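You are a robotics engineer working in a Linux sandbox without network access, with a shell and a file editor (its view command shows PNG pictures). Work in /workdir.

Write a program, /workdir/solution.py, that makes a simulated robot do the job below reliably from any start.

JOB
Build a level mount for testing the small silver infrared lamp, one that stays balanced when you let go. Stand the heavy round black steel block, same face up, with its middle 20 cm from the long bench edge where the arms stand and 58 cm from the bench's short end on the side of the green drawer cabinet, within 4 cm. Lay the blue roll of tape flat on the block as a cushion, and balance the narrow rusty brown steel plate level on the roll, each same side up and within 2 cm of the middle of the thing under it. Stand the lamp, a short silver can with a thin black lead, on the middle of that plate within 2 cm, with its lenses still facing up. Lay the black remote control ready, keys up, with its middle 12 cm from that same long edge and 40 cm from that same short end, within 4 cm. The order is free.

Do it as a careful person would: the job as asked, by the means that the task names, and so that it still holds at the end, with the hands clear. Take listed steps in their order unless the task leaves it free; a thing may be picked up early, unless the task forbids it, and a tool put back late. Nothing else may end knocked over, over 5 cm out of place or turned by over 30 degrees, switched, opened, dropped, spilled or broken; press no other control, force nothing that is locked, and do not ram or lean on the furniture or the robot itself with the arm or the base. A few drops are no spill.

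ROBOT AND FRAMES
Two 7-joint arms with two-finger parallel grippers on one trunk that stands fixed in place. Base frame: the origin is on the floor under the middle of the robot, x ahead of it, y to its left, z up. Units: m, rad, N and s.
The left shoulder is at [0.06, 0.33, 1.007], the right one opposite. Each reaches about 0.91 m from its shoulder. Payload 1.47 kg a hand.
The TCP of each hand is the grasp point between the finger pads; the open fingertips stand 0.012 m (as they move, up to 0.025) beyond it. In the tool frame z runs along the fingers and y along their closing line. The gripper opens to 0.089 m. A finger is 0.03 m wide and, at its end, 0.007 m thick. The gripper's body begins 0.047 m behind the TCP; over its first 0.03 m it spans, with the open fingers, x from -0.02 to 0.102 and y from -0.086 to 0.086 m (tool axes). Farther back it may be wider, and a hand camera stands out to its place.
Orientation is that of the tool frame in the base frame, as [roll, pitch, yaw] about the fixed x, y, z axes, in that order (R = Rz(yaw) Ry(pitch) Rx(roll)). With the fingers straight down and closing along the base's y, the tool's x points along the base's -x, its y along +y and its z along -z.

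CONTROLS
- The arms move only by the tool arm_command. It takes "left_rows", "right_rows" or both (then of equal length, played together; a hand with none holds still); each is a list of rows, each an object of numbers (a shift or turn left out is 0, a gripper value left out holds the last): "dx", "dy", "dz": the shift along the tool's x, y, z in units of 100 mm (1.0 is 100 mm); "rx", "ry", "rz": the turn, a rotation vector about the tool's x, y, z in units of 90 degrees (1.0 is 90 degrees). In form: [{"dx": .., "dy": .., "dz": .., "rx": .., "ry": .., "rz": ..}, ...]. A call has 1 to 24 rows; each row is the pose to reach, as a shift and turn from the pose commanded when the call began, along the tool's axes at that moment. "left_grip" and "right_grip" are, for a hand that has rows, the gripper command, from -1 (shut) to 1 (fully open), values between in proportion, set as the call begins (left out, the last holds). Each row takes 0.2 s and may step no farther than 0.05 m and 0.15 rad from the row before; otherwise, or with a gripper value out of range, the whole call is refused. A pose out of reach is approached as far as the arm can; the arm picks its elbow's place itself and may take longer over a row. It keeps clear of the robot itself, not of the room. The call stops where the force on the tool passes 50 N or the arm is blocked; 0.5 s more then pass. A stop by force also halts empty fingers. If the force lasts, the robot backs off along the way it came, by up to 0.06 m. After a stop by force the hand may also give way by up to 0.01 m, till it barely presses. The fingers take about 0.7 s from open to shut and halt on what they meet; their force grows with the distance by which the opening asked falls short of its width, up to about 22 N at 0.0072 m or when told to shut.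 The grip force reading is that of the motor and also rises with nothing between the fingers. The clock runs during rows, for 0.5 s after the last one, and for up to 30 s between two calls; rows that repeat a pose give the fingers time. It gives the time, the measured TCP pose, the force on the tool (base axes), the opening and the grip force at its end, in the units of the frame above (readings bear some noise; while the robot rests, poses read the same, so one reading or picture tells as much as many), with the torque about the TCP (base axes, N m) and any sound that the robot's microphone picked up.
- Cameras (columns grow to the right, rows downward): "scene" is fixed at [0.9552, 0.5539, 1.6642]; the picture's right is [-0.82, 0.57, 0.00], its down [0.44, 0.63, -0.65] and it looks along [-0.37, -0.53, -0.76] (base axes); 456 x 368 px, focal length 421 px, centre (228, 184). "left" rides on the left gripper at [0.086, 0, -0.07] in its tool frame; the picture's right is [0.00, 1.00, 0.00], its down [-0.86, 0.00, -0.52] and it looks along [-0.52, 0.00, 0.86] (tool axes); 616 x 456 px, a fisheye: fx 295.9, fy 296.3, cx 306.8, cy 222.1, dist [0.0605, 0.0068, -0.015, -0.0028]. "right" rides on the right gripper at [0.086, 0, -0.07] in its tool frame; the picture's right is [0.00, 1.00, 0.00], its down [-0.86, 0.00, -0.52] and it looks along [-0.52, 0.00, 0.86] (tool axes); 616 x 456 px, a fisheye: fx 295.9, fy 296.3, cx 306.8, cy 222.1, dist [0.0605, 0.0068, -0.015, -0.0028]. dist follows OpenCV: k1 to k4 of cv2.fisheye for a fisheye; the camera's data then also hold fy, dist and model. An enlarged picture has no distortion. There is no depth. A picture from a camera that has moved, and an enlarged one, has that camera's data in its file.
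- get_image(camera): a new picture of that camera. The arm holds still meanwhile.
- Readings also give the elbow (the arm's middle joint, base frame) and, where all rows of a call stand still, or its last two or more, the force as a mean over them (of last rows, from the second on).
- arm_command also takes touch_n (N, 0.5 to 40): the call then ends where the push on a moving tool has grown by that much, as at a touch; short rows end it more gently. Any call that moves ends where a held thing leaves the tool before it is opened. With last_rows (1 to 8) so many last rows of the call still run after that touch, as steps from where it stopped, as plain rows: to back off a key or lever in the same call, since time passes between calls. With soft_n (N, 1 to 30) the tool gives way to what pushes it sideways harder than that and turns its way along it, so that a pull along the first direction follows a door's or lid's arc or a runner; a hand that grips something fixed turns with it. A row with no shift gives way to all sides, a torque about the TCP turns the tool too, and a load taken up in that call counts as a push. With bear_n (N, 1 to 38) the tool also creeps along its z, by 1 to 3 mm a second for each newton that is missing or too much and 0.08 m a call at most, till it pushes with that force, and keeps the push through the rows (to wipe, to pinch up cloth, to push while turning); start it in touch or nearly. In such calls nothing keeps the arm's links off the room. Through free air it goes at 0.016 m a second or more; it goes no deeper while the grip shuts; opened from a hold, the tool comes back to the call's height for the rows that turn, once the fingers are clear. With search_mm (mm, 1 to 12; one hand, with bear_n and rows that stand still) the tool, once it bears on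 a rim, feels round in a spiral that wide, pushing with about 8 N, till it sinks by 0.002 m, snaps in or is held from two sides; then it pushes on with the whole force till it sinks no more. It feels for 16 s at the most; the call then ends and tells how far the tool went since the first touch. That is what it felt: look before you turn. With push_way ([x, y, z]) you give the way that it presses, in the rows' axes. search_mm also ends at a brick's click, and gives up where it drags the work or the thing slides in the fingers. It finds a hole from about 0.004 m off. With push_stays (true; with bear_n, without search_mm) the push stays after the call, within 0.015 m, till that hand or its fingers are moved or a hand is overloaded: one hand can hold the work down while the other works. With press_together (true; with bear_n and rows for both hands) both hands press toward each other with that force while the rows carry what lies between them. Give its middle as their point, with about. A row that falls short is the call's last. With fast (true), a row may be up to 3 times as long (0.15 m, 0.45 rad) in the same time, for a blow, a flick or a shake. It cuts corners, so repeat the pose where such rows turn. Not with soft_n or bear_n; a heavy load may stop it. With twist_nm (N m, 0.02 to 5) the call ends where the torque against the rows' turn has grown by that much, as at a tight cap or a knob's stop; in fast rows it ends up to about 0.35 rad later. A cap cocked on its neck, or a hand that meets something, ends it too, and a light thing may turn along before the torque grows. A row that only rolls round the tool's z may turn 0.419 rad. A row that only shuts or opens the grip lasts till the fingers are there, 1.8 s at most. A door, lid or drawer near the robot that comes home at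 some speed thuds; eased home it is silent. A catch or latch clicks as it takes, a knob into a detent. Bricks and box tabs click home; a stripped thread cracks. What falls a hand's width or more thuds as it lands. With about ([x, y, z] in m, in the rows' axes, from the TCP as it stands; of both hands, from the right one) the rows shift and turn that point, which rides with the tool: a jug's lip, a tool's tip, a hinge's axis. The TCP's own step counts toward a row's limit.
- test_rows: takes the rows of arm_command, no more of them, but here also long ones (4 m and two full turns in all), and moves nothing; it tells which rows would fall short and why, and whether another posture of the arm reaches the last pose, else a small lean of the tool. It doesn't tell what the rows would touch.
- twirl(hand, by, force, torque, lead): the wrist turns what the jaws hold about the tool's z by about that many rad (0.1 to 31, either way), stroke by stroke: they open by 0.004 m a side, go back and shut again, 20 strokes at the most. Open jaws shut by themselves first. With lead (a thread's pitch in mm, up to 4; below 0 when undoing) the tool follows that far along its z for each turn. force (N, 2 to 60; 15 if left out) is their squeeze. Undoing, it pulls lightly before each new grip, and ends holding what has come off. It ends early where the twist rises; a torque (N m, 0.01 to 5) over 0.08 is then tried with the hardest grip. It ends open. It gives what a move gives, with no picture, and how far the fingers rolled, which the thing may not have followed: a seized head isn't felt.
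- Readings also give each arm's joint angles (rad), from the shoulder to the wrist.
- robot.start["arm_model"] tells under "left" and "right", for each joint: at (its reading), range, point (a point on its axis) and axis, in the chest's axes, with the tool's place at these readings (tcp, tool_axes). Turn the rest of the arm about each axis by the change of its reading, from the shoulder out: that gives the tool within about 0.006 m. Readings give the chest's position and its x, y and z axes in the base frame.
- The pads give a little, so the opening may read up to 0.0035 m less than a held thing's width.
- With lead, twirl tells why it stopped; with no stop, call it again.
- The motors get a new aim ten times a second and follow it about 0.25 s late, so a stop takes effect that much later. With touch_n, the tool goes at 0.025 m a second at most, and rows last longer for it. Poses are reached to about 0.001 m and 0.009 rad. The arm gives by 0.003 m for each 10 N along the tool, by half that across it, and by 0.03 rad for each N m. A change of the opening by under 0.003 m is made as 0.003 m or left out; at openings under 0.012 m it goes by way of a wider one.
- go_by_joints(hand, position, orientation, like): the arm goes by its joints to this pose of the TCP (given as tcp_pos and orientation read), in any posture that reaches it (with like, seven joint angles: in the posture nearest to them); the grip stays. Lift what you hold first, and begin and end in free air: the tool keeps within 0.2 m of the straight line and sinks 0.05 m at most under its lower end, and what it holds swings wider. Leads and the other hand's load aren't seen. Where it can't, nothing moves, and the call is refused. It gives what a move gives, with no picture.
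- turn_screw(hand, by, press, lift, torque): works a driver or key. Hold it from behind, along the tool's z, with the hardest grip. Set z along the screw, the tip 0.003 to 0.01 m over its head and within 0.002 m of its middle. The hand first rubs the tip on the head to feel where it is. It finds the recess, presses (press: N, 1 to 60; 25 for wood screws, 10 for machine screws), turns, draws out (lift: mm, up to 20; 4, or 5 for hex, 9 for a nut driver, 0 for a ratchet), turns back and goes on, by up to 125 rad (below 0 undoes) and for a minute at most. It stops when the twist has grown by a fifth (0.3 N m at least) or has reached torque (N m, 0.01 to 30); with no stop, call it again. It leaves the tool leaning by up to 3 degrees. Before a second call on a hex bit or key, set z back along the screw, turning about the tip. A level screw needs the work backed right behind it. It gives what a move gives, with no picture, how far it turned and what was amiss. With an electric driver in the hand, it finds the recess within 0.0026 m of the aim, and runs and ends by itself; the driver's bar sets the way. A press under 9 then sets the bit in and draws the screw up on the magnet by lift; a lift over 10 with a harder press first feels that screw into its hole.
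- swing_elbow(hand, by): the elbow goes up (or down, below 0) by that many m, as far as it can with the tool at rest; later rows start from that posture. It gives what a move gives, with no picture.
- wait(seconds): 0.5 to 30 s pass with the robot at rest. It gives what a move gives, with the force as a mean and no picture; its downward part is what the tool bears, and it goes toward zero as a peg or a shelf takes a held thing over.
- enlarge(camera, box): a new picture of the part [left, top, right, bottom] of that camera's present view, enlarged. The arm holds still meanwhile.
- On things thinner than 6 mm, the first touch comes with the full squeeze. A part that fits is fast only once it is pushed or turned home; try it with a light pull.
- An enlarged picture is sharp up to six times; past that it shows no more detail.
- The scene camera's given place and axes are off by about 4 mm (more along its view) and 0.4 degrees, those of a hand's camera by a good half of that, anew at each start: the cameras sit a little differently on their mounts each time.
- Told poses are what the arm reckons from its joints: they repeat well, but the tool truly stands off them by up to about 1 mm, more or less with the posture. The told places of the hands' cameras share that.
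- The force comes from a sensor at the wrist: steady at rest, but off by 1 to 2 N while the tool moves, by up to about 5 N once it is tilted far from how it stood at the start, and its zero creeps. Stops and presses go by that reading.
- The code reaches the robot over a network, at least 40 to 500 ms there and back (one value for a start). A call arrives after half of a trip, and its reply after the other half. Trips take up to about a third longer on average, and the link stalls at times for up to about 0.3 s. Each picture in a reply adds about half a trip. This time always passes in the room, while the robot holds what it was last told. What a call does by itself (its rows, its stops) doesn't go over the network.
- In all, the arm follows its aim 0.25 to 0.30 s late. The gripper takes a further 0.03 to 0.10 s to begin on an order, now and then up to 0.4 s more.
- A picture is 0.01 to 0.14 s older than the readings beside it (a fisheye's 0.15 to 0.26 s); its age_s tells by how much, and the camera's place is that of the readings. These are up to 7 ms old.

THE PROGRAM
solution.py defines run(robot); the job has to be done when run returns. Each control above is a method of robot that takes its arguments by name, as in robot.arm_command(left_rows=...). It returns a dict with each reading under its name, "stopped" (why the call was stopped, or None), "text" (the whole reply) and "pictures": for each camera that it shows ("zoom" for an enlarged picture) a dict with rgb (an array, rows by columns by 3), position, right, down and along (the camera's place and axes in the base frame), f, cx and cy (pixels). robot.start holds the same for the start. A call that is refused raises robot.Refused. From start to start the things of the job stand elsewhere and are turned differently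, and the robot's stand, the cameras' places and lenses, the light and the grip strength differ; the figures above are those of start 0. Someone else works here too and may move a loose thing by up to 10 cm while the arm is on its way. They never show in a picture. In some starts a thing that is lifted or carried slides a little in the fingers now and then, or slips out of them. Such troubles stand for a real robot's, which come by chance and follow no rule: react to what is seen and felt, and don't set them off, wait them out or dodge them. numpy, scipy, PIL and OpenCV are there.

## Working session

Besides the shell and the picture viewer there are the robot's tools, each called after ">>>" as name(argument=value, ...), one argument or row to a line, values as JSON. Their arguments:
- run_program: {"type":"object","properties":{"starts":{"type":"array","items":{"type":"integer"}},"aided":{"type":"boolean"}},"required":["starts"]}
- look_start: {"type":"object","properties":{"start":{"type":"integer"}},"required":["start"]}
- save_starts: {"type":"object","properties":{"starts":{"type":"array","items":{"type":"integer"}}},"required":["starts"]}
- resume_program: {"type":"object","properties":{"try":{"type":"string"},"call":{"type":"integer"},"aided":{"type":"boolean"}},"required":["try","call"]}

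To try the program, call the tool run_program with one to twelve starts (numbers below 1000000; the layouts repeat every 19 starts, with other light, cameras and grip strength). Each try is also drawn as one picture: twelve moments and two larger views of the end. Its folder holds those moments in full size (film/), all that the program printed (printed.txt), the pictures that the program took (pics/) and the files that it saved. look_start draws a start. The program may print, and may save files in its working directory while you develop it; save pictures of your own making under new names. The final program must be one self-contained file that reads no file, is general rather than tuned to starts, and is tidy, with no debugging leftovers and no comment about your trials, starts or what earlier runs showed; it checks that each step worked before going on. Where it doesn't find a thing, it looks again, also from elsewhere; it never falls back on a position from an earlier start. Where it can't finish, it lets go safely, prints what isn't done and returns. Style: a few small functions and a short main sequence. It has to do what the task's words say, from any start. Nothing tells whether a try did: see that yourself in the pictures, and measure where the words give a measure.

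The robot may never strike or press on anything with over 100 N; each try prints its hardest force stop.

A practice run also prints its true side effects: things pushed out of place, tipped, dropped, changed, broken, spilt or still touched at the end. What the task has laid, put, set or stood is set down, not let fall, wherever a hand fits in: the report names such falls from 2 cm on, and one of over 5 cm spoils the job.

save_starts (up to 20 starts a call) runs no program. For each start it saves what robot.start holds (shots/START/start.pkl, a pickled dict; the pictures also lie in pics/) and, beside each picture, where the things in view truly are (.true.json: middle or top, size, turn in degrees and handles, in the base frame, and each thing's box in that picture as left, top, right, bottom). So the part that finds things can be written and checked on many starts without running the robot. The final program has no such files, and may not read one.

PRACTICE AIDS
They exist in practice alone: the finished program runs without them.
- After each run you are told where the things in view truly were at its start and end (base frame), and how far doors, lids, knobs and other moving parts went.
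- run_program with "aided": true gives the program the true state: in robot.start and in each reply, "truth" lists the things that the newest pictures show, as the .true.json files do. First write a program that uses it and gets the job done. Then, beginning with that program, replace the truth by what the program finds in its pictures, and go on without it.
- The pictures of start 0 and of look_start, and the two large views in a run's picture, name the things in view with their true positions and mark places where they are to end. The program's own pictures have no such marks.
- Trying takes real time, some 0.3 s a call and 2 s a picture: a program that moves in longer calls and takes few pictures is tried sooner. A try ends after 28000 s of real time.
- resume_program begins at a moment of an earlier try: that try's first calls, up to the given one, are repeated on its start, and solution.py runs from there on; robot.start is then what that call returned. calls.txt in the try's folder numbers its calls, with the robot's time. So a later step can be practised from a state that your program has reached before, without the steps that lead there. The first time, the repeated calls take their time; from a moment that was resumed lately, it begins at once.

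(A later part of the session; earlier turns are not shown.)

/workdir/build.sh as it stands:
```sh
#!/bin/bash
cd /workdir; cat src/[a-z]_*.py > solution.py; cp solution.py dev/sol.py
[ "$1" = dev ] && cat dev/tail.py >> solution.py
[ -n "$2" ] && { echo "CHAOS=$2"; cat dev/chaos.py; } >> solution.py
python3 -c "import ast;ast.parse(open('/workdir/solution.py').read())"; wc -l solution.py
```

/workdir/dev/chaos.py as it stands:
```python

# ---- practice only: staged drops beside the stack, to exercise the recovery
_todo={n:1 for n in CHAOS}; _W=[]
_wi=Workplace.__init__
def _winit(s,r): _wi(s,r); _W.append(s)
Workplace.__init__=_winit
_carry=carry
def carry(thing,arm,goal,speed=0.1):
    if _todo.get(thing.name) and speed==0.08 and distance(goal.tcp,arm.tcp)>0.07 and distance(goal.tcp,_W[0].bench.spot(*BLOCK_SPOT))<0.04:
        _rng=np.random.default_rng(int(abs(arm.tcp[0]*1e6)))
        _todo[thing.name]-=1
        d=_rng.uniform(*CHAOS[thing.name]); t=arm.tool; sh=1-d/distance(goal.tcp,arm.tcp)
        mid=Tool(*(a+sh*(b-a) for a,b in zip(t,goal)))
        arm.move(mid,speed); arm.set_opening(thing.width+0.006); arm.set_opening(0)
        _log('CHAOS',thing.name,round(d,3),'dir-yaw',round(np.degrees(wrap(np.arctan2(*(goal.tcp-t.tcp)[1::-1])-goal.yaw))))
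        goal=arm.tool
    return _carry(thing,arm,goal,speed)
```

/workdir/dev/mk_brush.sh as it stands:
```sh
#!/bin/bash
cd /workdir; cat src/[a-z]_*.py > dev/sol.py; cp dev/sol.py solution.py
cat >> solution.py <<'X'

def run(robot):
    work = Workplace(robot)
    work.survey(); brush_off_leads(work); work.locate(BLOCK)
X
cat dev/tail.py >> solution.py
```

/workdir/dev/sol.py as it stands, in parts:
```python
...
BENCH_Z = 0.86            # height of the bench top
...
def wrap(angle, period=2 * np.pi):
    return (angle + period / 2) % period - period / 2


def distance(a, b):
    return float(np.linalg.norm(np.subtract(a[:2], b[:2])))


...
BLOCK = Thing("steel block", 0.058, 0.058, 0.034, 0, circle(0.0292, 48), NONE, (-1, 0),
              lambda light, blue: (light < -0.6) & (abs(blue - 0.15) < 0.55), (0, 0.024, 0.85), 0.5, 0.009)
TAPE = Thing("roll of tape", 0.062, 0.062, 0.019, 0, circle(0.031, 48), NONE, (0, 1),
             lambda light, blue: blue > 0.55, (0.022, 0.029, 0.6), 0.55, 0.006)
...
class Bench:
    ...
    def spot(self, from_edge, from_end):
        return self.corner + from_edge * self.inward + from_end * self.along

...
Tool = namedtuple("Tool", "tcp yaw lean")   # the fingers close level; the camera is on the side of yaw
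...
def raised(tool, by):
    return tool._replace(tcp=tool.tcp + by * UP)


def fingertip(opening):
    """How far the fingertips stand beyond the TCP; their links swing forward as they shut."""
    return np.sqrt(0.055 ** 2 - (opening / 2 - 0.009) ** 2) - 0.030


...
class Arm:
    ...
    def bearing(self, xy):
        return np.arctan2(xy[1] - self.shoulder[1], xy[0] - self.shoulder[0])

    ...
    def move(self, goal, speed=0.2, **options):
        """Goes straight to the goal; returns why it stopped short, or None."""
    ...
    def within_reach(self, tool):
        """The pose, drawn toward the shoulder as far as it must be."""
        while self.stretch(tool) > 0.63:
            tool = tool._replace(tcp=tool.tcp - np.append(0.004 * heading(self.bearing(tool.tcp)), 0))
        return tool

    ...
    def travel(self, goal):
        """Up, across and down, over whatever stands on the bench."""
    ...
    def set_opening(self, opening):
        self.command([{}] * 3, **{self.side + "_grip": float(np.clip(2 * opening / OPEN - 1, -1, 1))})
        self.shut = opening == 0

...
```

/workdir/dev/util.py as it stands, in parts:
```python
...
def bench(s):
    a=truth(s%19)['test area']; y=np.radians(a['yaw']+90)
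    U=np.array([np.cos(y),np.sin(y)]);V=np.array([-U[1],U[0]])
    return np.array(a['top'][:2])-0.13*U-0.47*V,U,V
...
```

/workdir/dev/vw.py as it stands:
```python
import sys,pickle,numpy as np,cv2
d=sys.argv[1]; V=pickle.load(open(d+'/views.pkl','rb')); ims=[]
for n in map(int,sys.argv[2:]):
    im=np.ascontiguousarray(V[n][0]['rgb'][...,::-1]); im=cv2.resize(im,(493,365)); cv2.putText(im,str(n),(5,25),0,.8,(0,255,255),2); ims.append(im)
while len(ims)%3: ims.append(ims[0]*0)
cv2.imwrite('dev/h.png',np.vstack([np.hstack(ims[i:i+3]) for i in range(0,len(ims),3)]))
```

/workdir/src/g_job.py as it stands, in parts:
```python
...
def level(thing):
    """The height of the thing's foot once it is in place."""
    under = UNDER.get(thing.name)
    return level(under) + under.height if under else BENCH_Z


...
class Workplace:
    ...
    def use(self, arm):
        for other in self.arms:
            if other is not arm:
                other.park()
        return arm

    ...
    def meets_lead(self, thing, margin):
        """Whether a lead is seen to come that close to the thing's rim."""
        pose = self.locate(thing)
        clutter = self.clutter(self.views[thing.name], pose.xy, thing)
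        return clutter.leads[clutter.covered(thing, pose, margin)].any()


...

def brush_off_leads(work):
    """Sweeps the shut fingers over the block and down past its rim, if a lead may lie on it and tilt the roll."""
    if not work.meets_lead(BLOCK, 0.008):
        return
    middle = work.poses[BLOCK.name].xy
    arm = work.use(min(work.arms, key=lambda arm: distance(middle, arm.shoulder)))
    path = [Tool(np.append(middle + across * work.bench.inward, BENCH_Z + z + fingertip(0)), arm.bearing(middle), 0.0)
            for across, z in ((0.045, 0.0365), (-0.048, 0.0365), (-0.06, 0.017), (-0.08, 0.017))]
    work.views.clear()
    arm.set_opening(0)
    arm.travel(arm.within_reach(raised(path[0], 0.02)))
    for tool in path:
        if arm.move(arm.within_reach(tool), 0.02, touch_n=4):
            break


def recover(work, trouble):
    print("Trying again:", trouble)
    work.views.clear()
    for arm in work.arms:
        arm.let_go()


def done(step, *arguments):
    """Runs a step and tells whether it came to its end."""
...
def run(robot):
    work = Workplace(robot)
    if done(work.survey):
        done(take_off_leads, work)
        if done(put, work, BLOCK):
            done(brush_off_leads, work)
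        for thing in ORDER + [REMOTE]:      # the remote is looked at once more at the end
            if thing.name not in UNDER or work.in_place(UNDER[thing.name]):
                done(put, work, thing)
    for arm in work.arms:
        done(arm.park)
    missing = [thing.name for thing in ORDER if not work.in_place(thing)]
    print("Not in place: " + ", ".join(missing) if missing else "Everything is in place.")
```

View /workdir/dev/h.png

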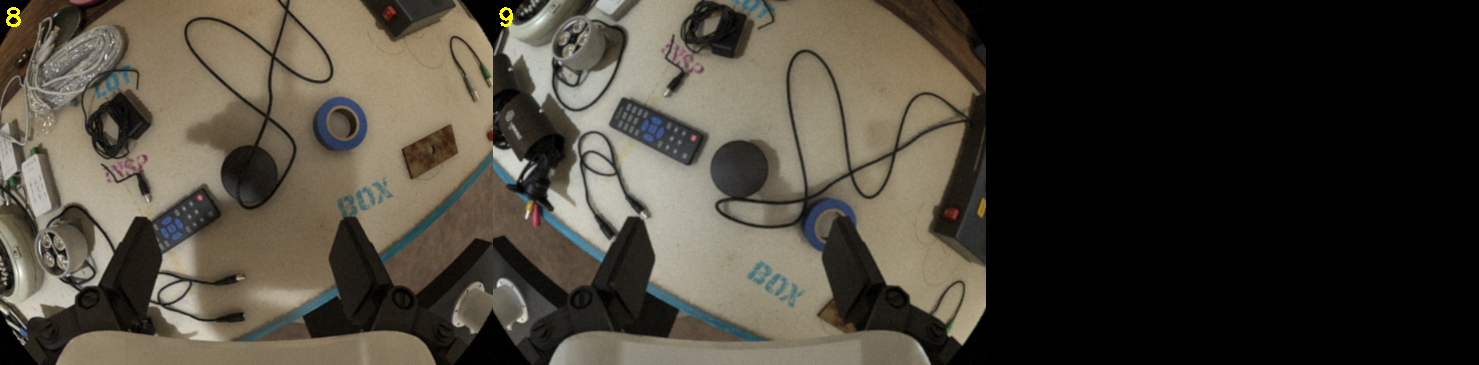

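```bash
cd /workdir && python3 - <<'X'
p='src/g_job.py'; s=open(p).read()
old=s[s.index("def brush_off_leads("):s.index("def recover(")]
new='''def brush_off_leads(work):
    """Sweeps a lead that may lie on the block, where it would tilt the roll, back toward the devices."""
    if not work.meets_lead(BLOCK, 0.008):
        return
    middle, way = work.poses[BLOCK.name].xy, 0.6 * work.bench.inward - 0.8 * work.bench.along
    arm = work.use(min(work.arms, key=lambda arm: distance(middle, arm.shoulder)))
    path = [Tool(np.append(middle + reach * way, BENCH_Z + height + fingertip(0)), arm.bearing(middle), 0.0)
            for reach, height in ((-0.05, 0.0365), (0.048, 0.0365), (0.06, 0.017), (0.1, 0.017))]
    work.views.clear()
    arm.set_opening(0)
    arm.travel(arm.within_reach(raised(path[0], 0.02)))
    for tool in path:
        if arm.move(arm.within_reach(tool), 0.02, touch_n=4):
            break


'''
s=s.replace(old,new); open(p,'w').write(s)
X
dev/mk_brush.sh
```

```text
(no output)
```

>>> resume_program(
  try="023_start23",
  call=56,
  aided=true,
)

```text
start 23: the program ran to its end; ended at 159 s after 24 calls; force stops 0; side effects: none; picture: runs/036_start23/film.png
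truly, at the start (base frame, m): round steel block middle [0.721, -0.172, 0.88], turned 161.0 degrees; test area top [0.56, -0.13, 0.86], turned -90.0 degrees; insulating tape middle [0.888, -0.07, 0.872], turned -154.0 degrees; rusty steel plate middle [0.525, -0.254, 0.863], turned -90.0 degrees; infrared lamp middle [0.668, 0.227, 0.895], turned -90.0 degrees; remote control middle [0.62, 0.088, 0.866], turned -177.0 degrees; extension jack middle [0.486, 0.093, 0.866], turned 173.0 degrees; camera stand middle [0.498, 0.194, 0.893], turned to -0.0 degrees (shut 0.0, open 70.0); pink power jack middle [0.436, 0.201, 0.866], turned -169.0 degrees; extension plug middle [0.531, 0.065, 0.865], turned -14.0 degrees; camera B2 video jack middle [0.437, 0.215, 0.867], turned 180.0 degrees; black power lead middle [0.464, 0.206, 0.869]; black video lead middle [0.464, 0.212, 0.868]; wing nut middle [0.525, 0.189, 0.873], turned to -0.0 degrees (shut 0.0, open 90.0); black extension lead middle [0.547, 0.138, 0.863]; bullet camera middle [0.539, 0.235, 0.892], turned -104.0 degrees
truly, at the end (base frame, m): round steel block middle [0.628, -0.019, 0.877], turned 162.0 degrees; test area top [0.56, -0.13, 0.86], turned -90.0 degrees; insulating tape middle [0.622, -0.14, 0.869], turned -144.0 degrees; rusty steel plate middle [0.525, -0.254, 0.863], turned -90.0 degrees; infrared lamp middle [0.668, 0.227, 0.895], turned -90.0 degrees; remote control middle [0.62, 0.088, 0.866], turned -177.0 degrees; all channels key middle [0.612, 0.04, 0.873], slid to -0.0 (shut 0.0, open 0.001); red power key middle [0.633, 0.041, 0.873], slid to -0.0 (shut 0.0, open 0.001); blue up key middle [0.621, 0.077, 0.873], slid to -0.0 (shut 0.0, open 0.001); blue right key middle [0.61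, 0.087, 0.873], slid to -0.0 (shut 0.0, open 0.001); blue enter key middle [0.62, 0.087, 0.873], slid to -0.0 (shut 0.0, open 0.001); extension plug middle [0.531, 0.065, 0.865], turned -14.0 degrees; blue left key middle [0.63, 0.088, 0.873], slid to -0.0 (shut 0.0, open 0.001); blue down key middle [0.62, 0.098, 0.873], slid to -0.0 (shut 0.0, open 0.001); fast key middle [0.608, 0.11, 0.873], slid to -0.0 (shut 0.0, open 0.001); slow key middle [0.619, 0.111, 0.873], slid to -0.0 (shut 0.0, open 0.001)
truly, parts that move: camera stand turns from 0 (shut) to 70 (open) degrees: -0 at the start, -0 to -0 on the way, -0 at the end; wing nut turns from 0 (shut) to 90 (open) degrees: -0 at the start, -0 to -0 on the way, -0 at the end; all channels key slides from 0 (shut) to 1 (open) mm: -0 at the start, -0 to -0 on the way, -0 at the end; red power key slides from 0 (shut) to 1 (open) mm: -0 at the start, -0 to -0 on the way, -0 at the end; channel three key slides from 0 (shut) to 1 (open) mm: -0 at the start, -0 to -0 on the way, -0 at the end; channel two key slides from 0 (shut) to 1 (open) mm: -0 at the start, -0 to -0 on the way, -0 at the end; channel one key slides from 0 (shut) to 1 (open) mm: -0 at the start, -0 to -0 on the way, -0 at the end; channel six key slides from 0 (shut) to 1 (open) mm: -0 at the start, -0 to -0 on the way, -0 at the end
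tilts [0, 0, 0, 0, 0]
```

```bash
cd /workdir && python3 dev/vw.py runs/036_start23 8 9; grep touch_n runs/036_start23/log.txt | cut -c1-150; ./build.sh
```

```text
151.8    r 5 {'touch_n': 4} [0.5964, 0.0195, 0.9215] F [-0.2, 0.0, 0.3] w 0.0 q [0.4, 0.7, 0.3, 1.3, -0.2, 1.2, 0.2] ez 1.21  
154.0    r 24 {'touch_n': 4} [0.6111, 0.001, 0.9221] F [0.1, -0.1, 1.0] w 0.0 q [0.3, 0.7, 0.3, 1.3, -0.2, 1.2, 0.2] ez 1.21 stopped in row 8 (right h
940 solution.py
```

View /workdir/dev/h.png

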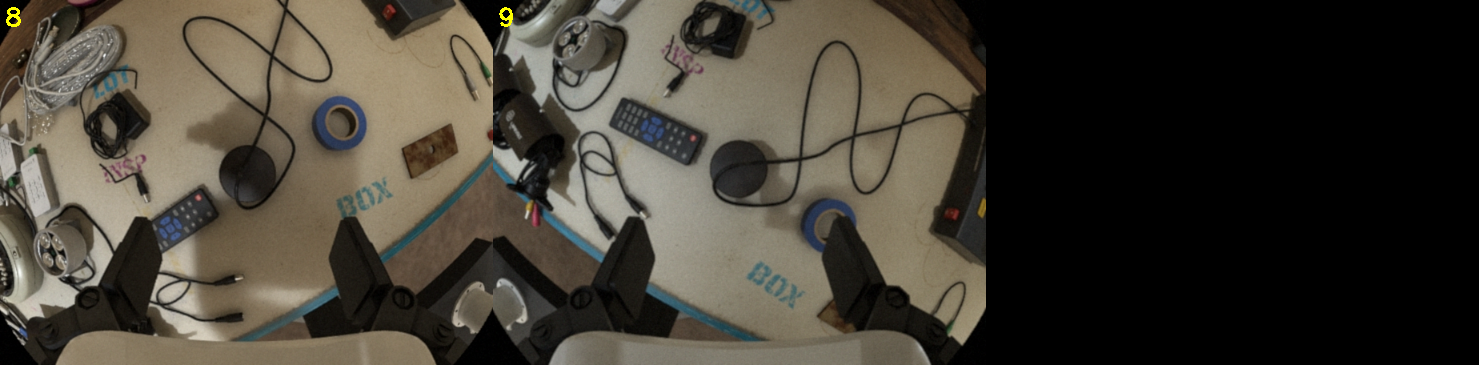

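```bash
cd /workdir && python3 - <<'X'
p='src/g_job.py'; s=open(p).read()
old=s[s.index("def brush_off_leads("):s.index("def recover(")]
new='''def clear_block(work):
    """Feels for a lead on the block, where it would tilt the roll, and lays it back toward the devices."""
    for closing in (work.bench.inward, work.bench.along):
        if not work.meets_lead(BLOCK, 0.008):
            return
        middle = work.poses[BLOCK.name].xy
        arm = work.use(min(work.arms, key=lambda arm: distance(middle, arm.shoulder)))
        yaw = arm.bearing(middle) + wrap(np.arctan2(closing[0], -closing[1]) - arm.bearing(middle), np.pi)
        pinch = Tool(np.append(middle, level(TAPE) + fingertip(0) + 0.001), yaw, 0.0)
        work.views.clear()
        arm.travel(raised(pinch, 0.02))
        arm.move(pinch, 0.02, touch_n=4)
        arm.set_opening(0.012)
        arm.set_opening(0)
        if arm.opening > 0.001:
            aside = arm.within_reach(pinch._replace(tcp=pinch.tcp + np.append(work.bench.spot(0.06, -0.08)
                                                                              - work.bench.corner, 0)))
            for tool in (raised(pinch, 0.015), raised(aside, 0.015), raised(aside, -0.02)):
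                arm.move(tool, 0.02, touch_n=4)
        arm.set_opening(0.03)


'''
s=s.replace(old,new).replace("done(brush_off_leads, work)","done(clear_block, work)"); open(p,'w').write(s)
X
sed -i 's/brush_off_leads/clear_block/' dev/mk_brush.sh; dev/mk_brush.sh
```

```text
(no output)
```

>>> resume_program(
  try="023_start23",
  call=56,
  aided=true,
)

```text
start 23: the program ran to its end; ended at 195 s after 40 calls; force stops 0; side effects: none; picture: runs/037_start23/film.png
truly, at the start (base frame, m): round steel block middle [0.721, -0.172, 0.88], turned 161.0 degrees; test area top [0.56, -0.13, 0.86], turned -90.0 degrees; insulating tape middle [0.888, -0.07, 0.872], turned -154.0 degrees; rusty steel plate middle [0.525, -0.254, 0.863], turned -90.0 degrees; infrared lamp middle [0.668, 0.227, 0.895], turned -90.0 degrees; remote control middle [0.62, 0.088, 0.866], turned -177.0 degrees; extension jack middle [0.486, 0.093, 0.866], turned 173.0 degrees; camera stand middle [0.498, 0.194, 0.893], turned to -0.0 degrees (shut 0.0, open 70.0); pink power jack middle [0.436, 0.201, 0.866], turned -169.0 degrees; extension plug middle [0.531, 0.065, 0.865], turned -14.0 degrees; camera B2 video jack middle [0.437, 0.215, 0.867], turned 180.0 degrees; black power lead middle [0.464, 0.206, 0.869]; black video lead middle [0.464, 0.212, 0.868]; wing nut middle [0.525, 0.189, 0.873], turned to -0.0 degrees (shut 0.0, open 90.0); black extension lead middle [0.547, 0.138, 0.863]; bullet camera middle [0.539, 0.235, 0.892], turned -104.0 degrees
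truly, at the end (base frame, m): round steel block middle [0.628, -0.019, 0.877], turned 162.0 degrees; test area top [0.56, -0.13, 0.86], turned -90.0 degrees; insulating tape middle [0.622, -0.14, 0.869], turned -144.0 degrees; rusty steel plate middle [0.525, -0.254, 0.863], turned -90.0 degrees; infrared lamp middle [0.668, 0.227, 0.895], turned -90.0 degrees; remote control middle [0.62, 0.088, 0.866], turned -177.0 degrees; red power key middle [0.633, 0.041, 0.873], slid to -0.0 (shut 0.0, open 0.001); blue up key middle [0.621, 0.077, 0.873], slid to -0.0 (shut 0.0, open 0.001); blue right key middle [0.61, 0.087, 0.873], slid to -0.0 (shut 0.0, open 0.001); blue enter key middle [0.62, 0.087, 0.873], slid to -0.0 (shut 0.0, open 0.001); extension plug middle [0.531, 0.065, 0.865], turned -14.0 degrees; blue left key middle [0.63, 0.088, 0.873], slid to -0.0 (shut 0.0, open 0.001); blue down key middle [0.62, 0.098, 0.873], slid to -0.0 (shut 0.0, open 0.001); fast key middle [0.608, 0.11, 0.873], slid to -0.0 (shut 0.0, open 0.001); slow key middle [0.619, 0.111, 0.873], slid to -0.0 (shut 0.0, open 0.001); play key middle [0.63, 0.111, 0.873], slid to -0.0 (shut 0.0, open 0.001)
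truly, parts that move: camera stand turns from 0 (shut) to 70 (open) degrees: -0 at the start, -0 to -0 on the way, -0 at the end; wing nut turns from 0 (shut) to 90 (open) degrees: -0 at the start, -0 to -0 on the way, -0 at the end; all channels key slides from 0 (shut) to 1 (open) mm: -0 at the start, -0 to -0 on the way, -0 at the end; red power key slides from 0 (shut) to 1 (open) mm: -0 at the start, -0 to -0 on the way, -0 at the end; channel three key slides from 0 (shut) to 1 (open) mm: -0 at the start, -0 to -0 on the way, -0 at the end; channel two key slides from 0 (shut) to 1 (open) mm: -0 at the start, -0 to -0 on the way, -0 at the end; channel one key slides from 0 (shut) to 1 (open) mm: -0 at the start, -0 to -0 on the way, -0 at the end; channel six key slides from 0 (shut) to 1 (open) mm: -0 at the start, -0 to -0 on the way, -0 at the end
tilts [0, 0, 0, 0, 0]
```

```bash
cd /workdir && python3 dev/vw.py runs/037_start23 8 9; tail -18 runs/037_start23/log.txt | cut -c1-150; ./build.sh
```

```text
167.7    r 24 {'touch_n': 4} [0.6838, -0.0945, 0.9339] F [-0.4, 0.1, 0.3] w 0.0027 q [0.3, 0.8, 0.1, 1.0, -0.1, 1.3, -1.2] ez 1.18  
168.7    r 2 {'touch_n': 4} [0.6861, -0.099, 0.934] F [-0.3, -0.2, 0.3] w 0.0027 q [0.3, 0.8, 0.1, 1.0, -0.1, 1.3, -1.2] ez 1.18  
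171.1    r 9 {'touch_n': 4} [0.6858, -0.0987, 0.8991] F [0.0, 0.1, 0.5] w 0.0027 q [0.3, 0.8, 0.1, 1.1, -0.1, 1.3, -1.2] ez 1.18  
172.7    r 3 {'right_grip': -0.3258426966292135} [0.6858, -0.0987, 0.8993] F [-0.1, -0.2, 0.7] w 0.03 q [0.3, 0.8, 0.1, 1.1, -0.1, 1.3, -1.2] ez 1.18 
174.3    r 5  [0.671, -0.1035, 1.0097] F [0.2, 0.2, -0.5] w 0.03 q [0.3, 0.7, 0.1, 0.9, -0.1, 1.5, -1.2] ez 1.2  
175.9    r 3 {'right_grip': 1.0} [0.6713, -0.1043, 1.0098] F [0.1, 0.1, 0.3] w 0.0888 q [0.3, 0.7, 0.1, 0.9, -0.1, 1.5, -1.2] ez 1.2  
178.7    r 10  [0.5909, -0.0381, 1.026] F [0.3, -0.5, 0.2] w 0.0888 q [0.4, 0.1, 0.1, 2.0, -0.0, 0.6, 0.0] ez 1.29  
178.7 match 9 steel block r 0.008 base 0.86 score 0.78 ([0.628, -0.017], 0) ('err', [0.0, 2.0], 'z', 0.86, 'tilt', 0)
181.0    r 7  [0.628, -0.0162, 1.01] F [0.2, 0.1, 0.3] w 0.0888 q [0.5, 0.7, 0.1, 0.9, -0.0, 1.5, 0.5] ez 1.2  
182.2    r 2  [0.6278, -0.0171, 0.9389] F [0.1, -0.3, 0.6] w 0.0888 q [0.5, 0.7, 0.0, 1.2, -0.0, 1.3, 0.5] ez 1.2  
183.8    r 5 {'touch_n': 4} [0.6286, -0.0161, 0.9198] F [-0.1, 0.0, 0.9] w 0.0888 q [0.5, 0.7, 0.0, 1.2, -0.0, 1.2, 0.5] ez 1.2  
185.6    r 3 {'right_grip': -0.7303370786516854} [0.6286, -0.0162, 0.92] F [0.2, -0.1, 0.6] w 0.0124 q [0.5, 0.7, 0.0, 1.2, -0.0, 1.2, 0.5] ez 1.2  
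187.0    r 3 {'right_grip': -1.0} [0.6286, -0.0161, 0.92] F [0.3, -0.1, 0.7] w 0.0 q [0.5, 0.7, 0.0, 1.2, -0.0, 1.2, 0.5] ez 1.2  
188.4    r 3 {'right_grip': -0.3258426966292135} [0.6286, -0.0162, 0.92] F [0.1, -0.1, 0.6] w 0.03 q [0.5, 0.7, 0.0, 1.2, -0.0, 1.2, 0.5] ez 1.2  
189.9    r 4  [0.6287, -0.0162, 1.0085] F [-0.1, 0.0, -0.2] w 0.03 q [0.5, 0.7, 0.0, 0.9, -0.0, 1.5, 0.5] ez 1.2  
191.7    r 3 {'right_grip': 1.0} [0.6285, -0.0164, 1.0097] F [0.1, -0.2, 0.5] w 0.0888 q [0.5, 0.7, 0.0, 0.9, -0.0, 1.5, 0.5] ez 1.2  
194.8    r 7  [0.5929, -0.0354, 1.0245] F [0.3, -0.6, 0.3] w 0.0888 q [0.4, 0.1, 0.1, 2.0, -0.0, 0.6, 0.0] ez 1.29  
194.8 match 10 steel block r 0.008 base 0.86 score 0.78 ([0.629, -0.018], 0) ('err', [1.0, 1.0], 'z', 0.86, 'tilt', 0)
946 solution.py
```

View /workdir/dev/h.png

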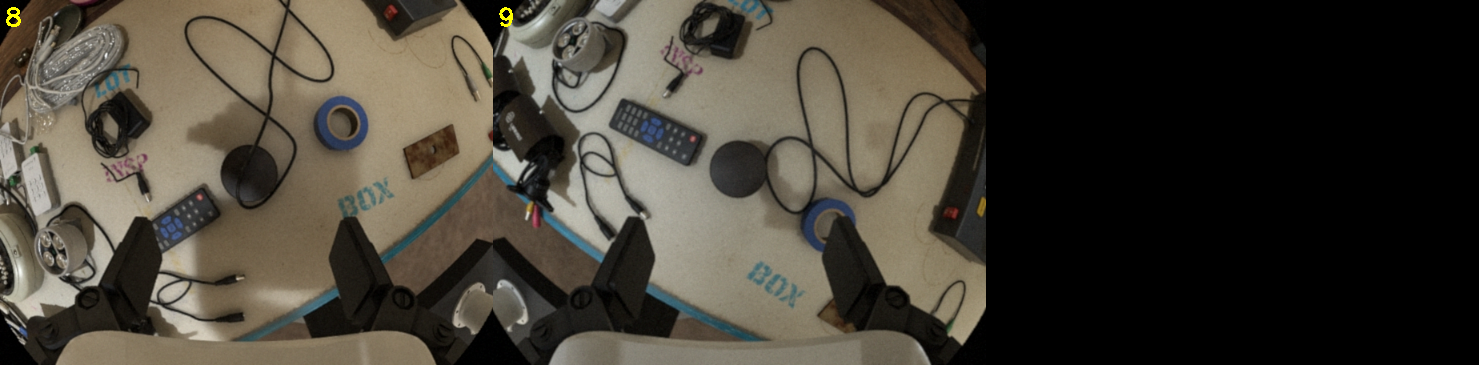

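```bash
cd /workdir && python3 - <<'X'
p='src/g_job.py'; s=open(p).read()
old=s[s.index("def clear_block("):s.index("def recover(")]
new='''def clear_block(work):
    """Feels for a lead on the block, where it would tilt the roll, and lays it back toward the devices."""
    inward, along = work.bench.inward, work.bench.along
    for facing in (along, inward):
        if not work.meets_lead(BLOCK, 0.008):
            return
        middle = work.poses[BLOCK.name].xy
        arm = work.use(min(work.arms, key=lambda arm: distance(middle, arm.shoulder)))
        yaw = arm.bearing(middle) + wrap(np.arctan2(facing[1], facing[0]) - arm.bearing(middle), np.pi)
        pinch, aside = (Tool(np.append(xy, level(TAPE) + fingertip(0) + 0.001), yaw, 0.0)
                        for xy in (middle, middle + 0.06 * inward - 0.08 * along))
        work.views.clear()
        arm.travel(raised(pinch, 0.02))
        arm.move(pinch, 0.02, touch_n=4)
        arm.set_opening(0.012)
        arm.set_opening(0)
        if arm.opening > 0.001:
            for tool in (raised(pinch, 0.015), raised(aside, 0.015), raised(aside, -0.02)):
                arm.move(arm.within_reach(tool), 0.02, touch_n=4)
        arm.set_opening(0.03)


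'''
s=s.replace(old,new); open(p,'w').write(s)
X
./build.sh; awk 'length>120' solution.py; tail -32 solution.py; md5sum solution.py
```

```text
946 solution.py


def recover(work, trouble):
    print("Trying again:", trouble)
    work.views.clear()
    for arm in work.arms:
        arm.let_go()


def done(step, *arguments):
    """Runs a step and tells whether it came to its end."""
    try:
        step(*arguments)
    except (Trouble, GaveUp) as reason:
        print("Giving up a step:", reason)
        return False
    return True


def run(robot):
    work = Workplace(robot)
    if done(work.survey):
        done(take_off_leads, work)
        if done(put, work, BLOCK):
            done(clear_block, work)
        for thing in ORDER + [REMOTE]:      # the remote is looked at once more at the end
            if thing.name not in UNDER or work.in_place(UNDER[thing.name]):
                done(put, work, thing)
    for arm in work.arms:
        done(arm.park)
    missing = [thing.name for thing in ORDER if not work.in_place(thing)]
    print("Not in place: " + ", ".join(missing) if missing else "Everything is in place.")
b32365b1391903b2f6693ea0d7ca02df  solution.py
```

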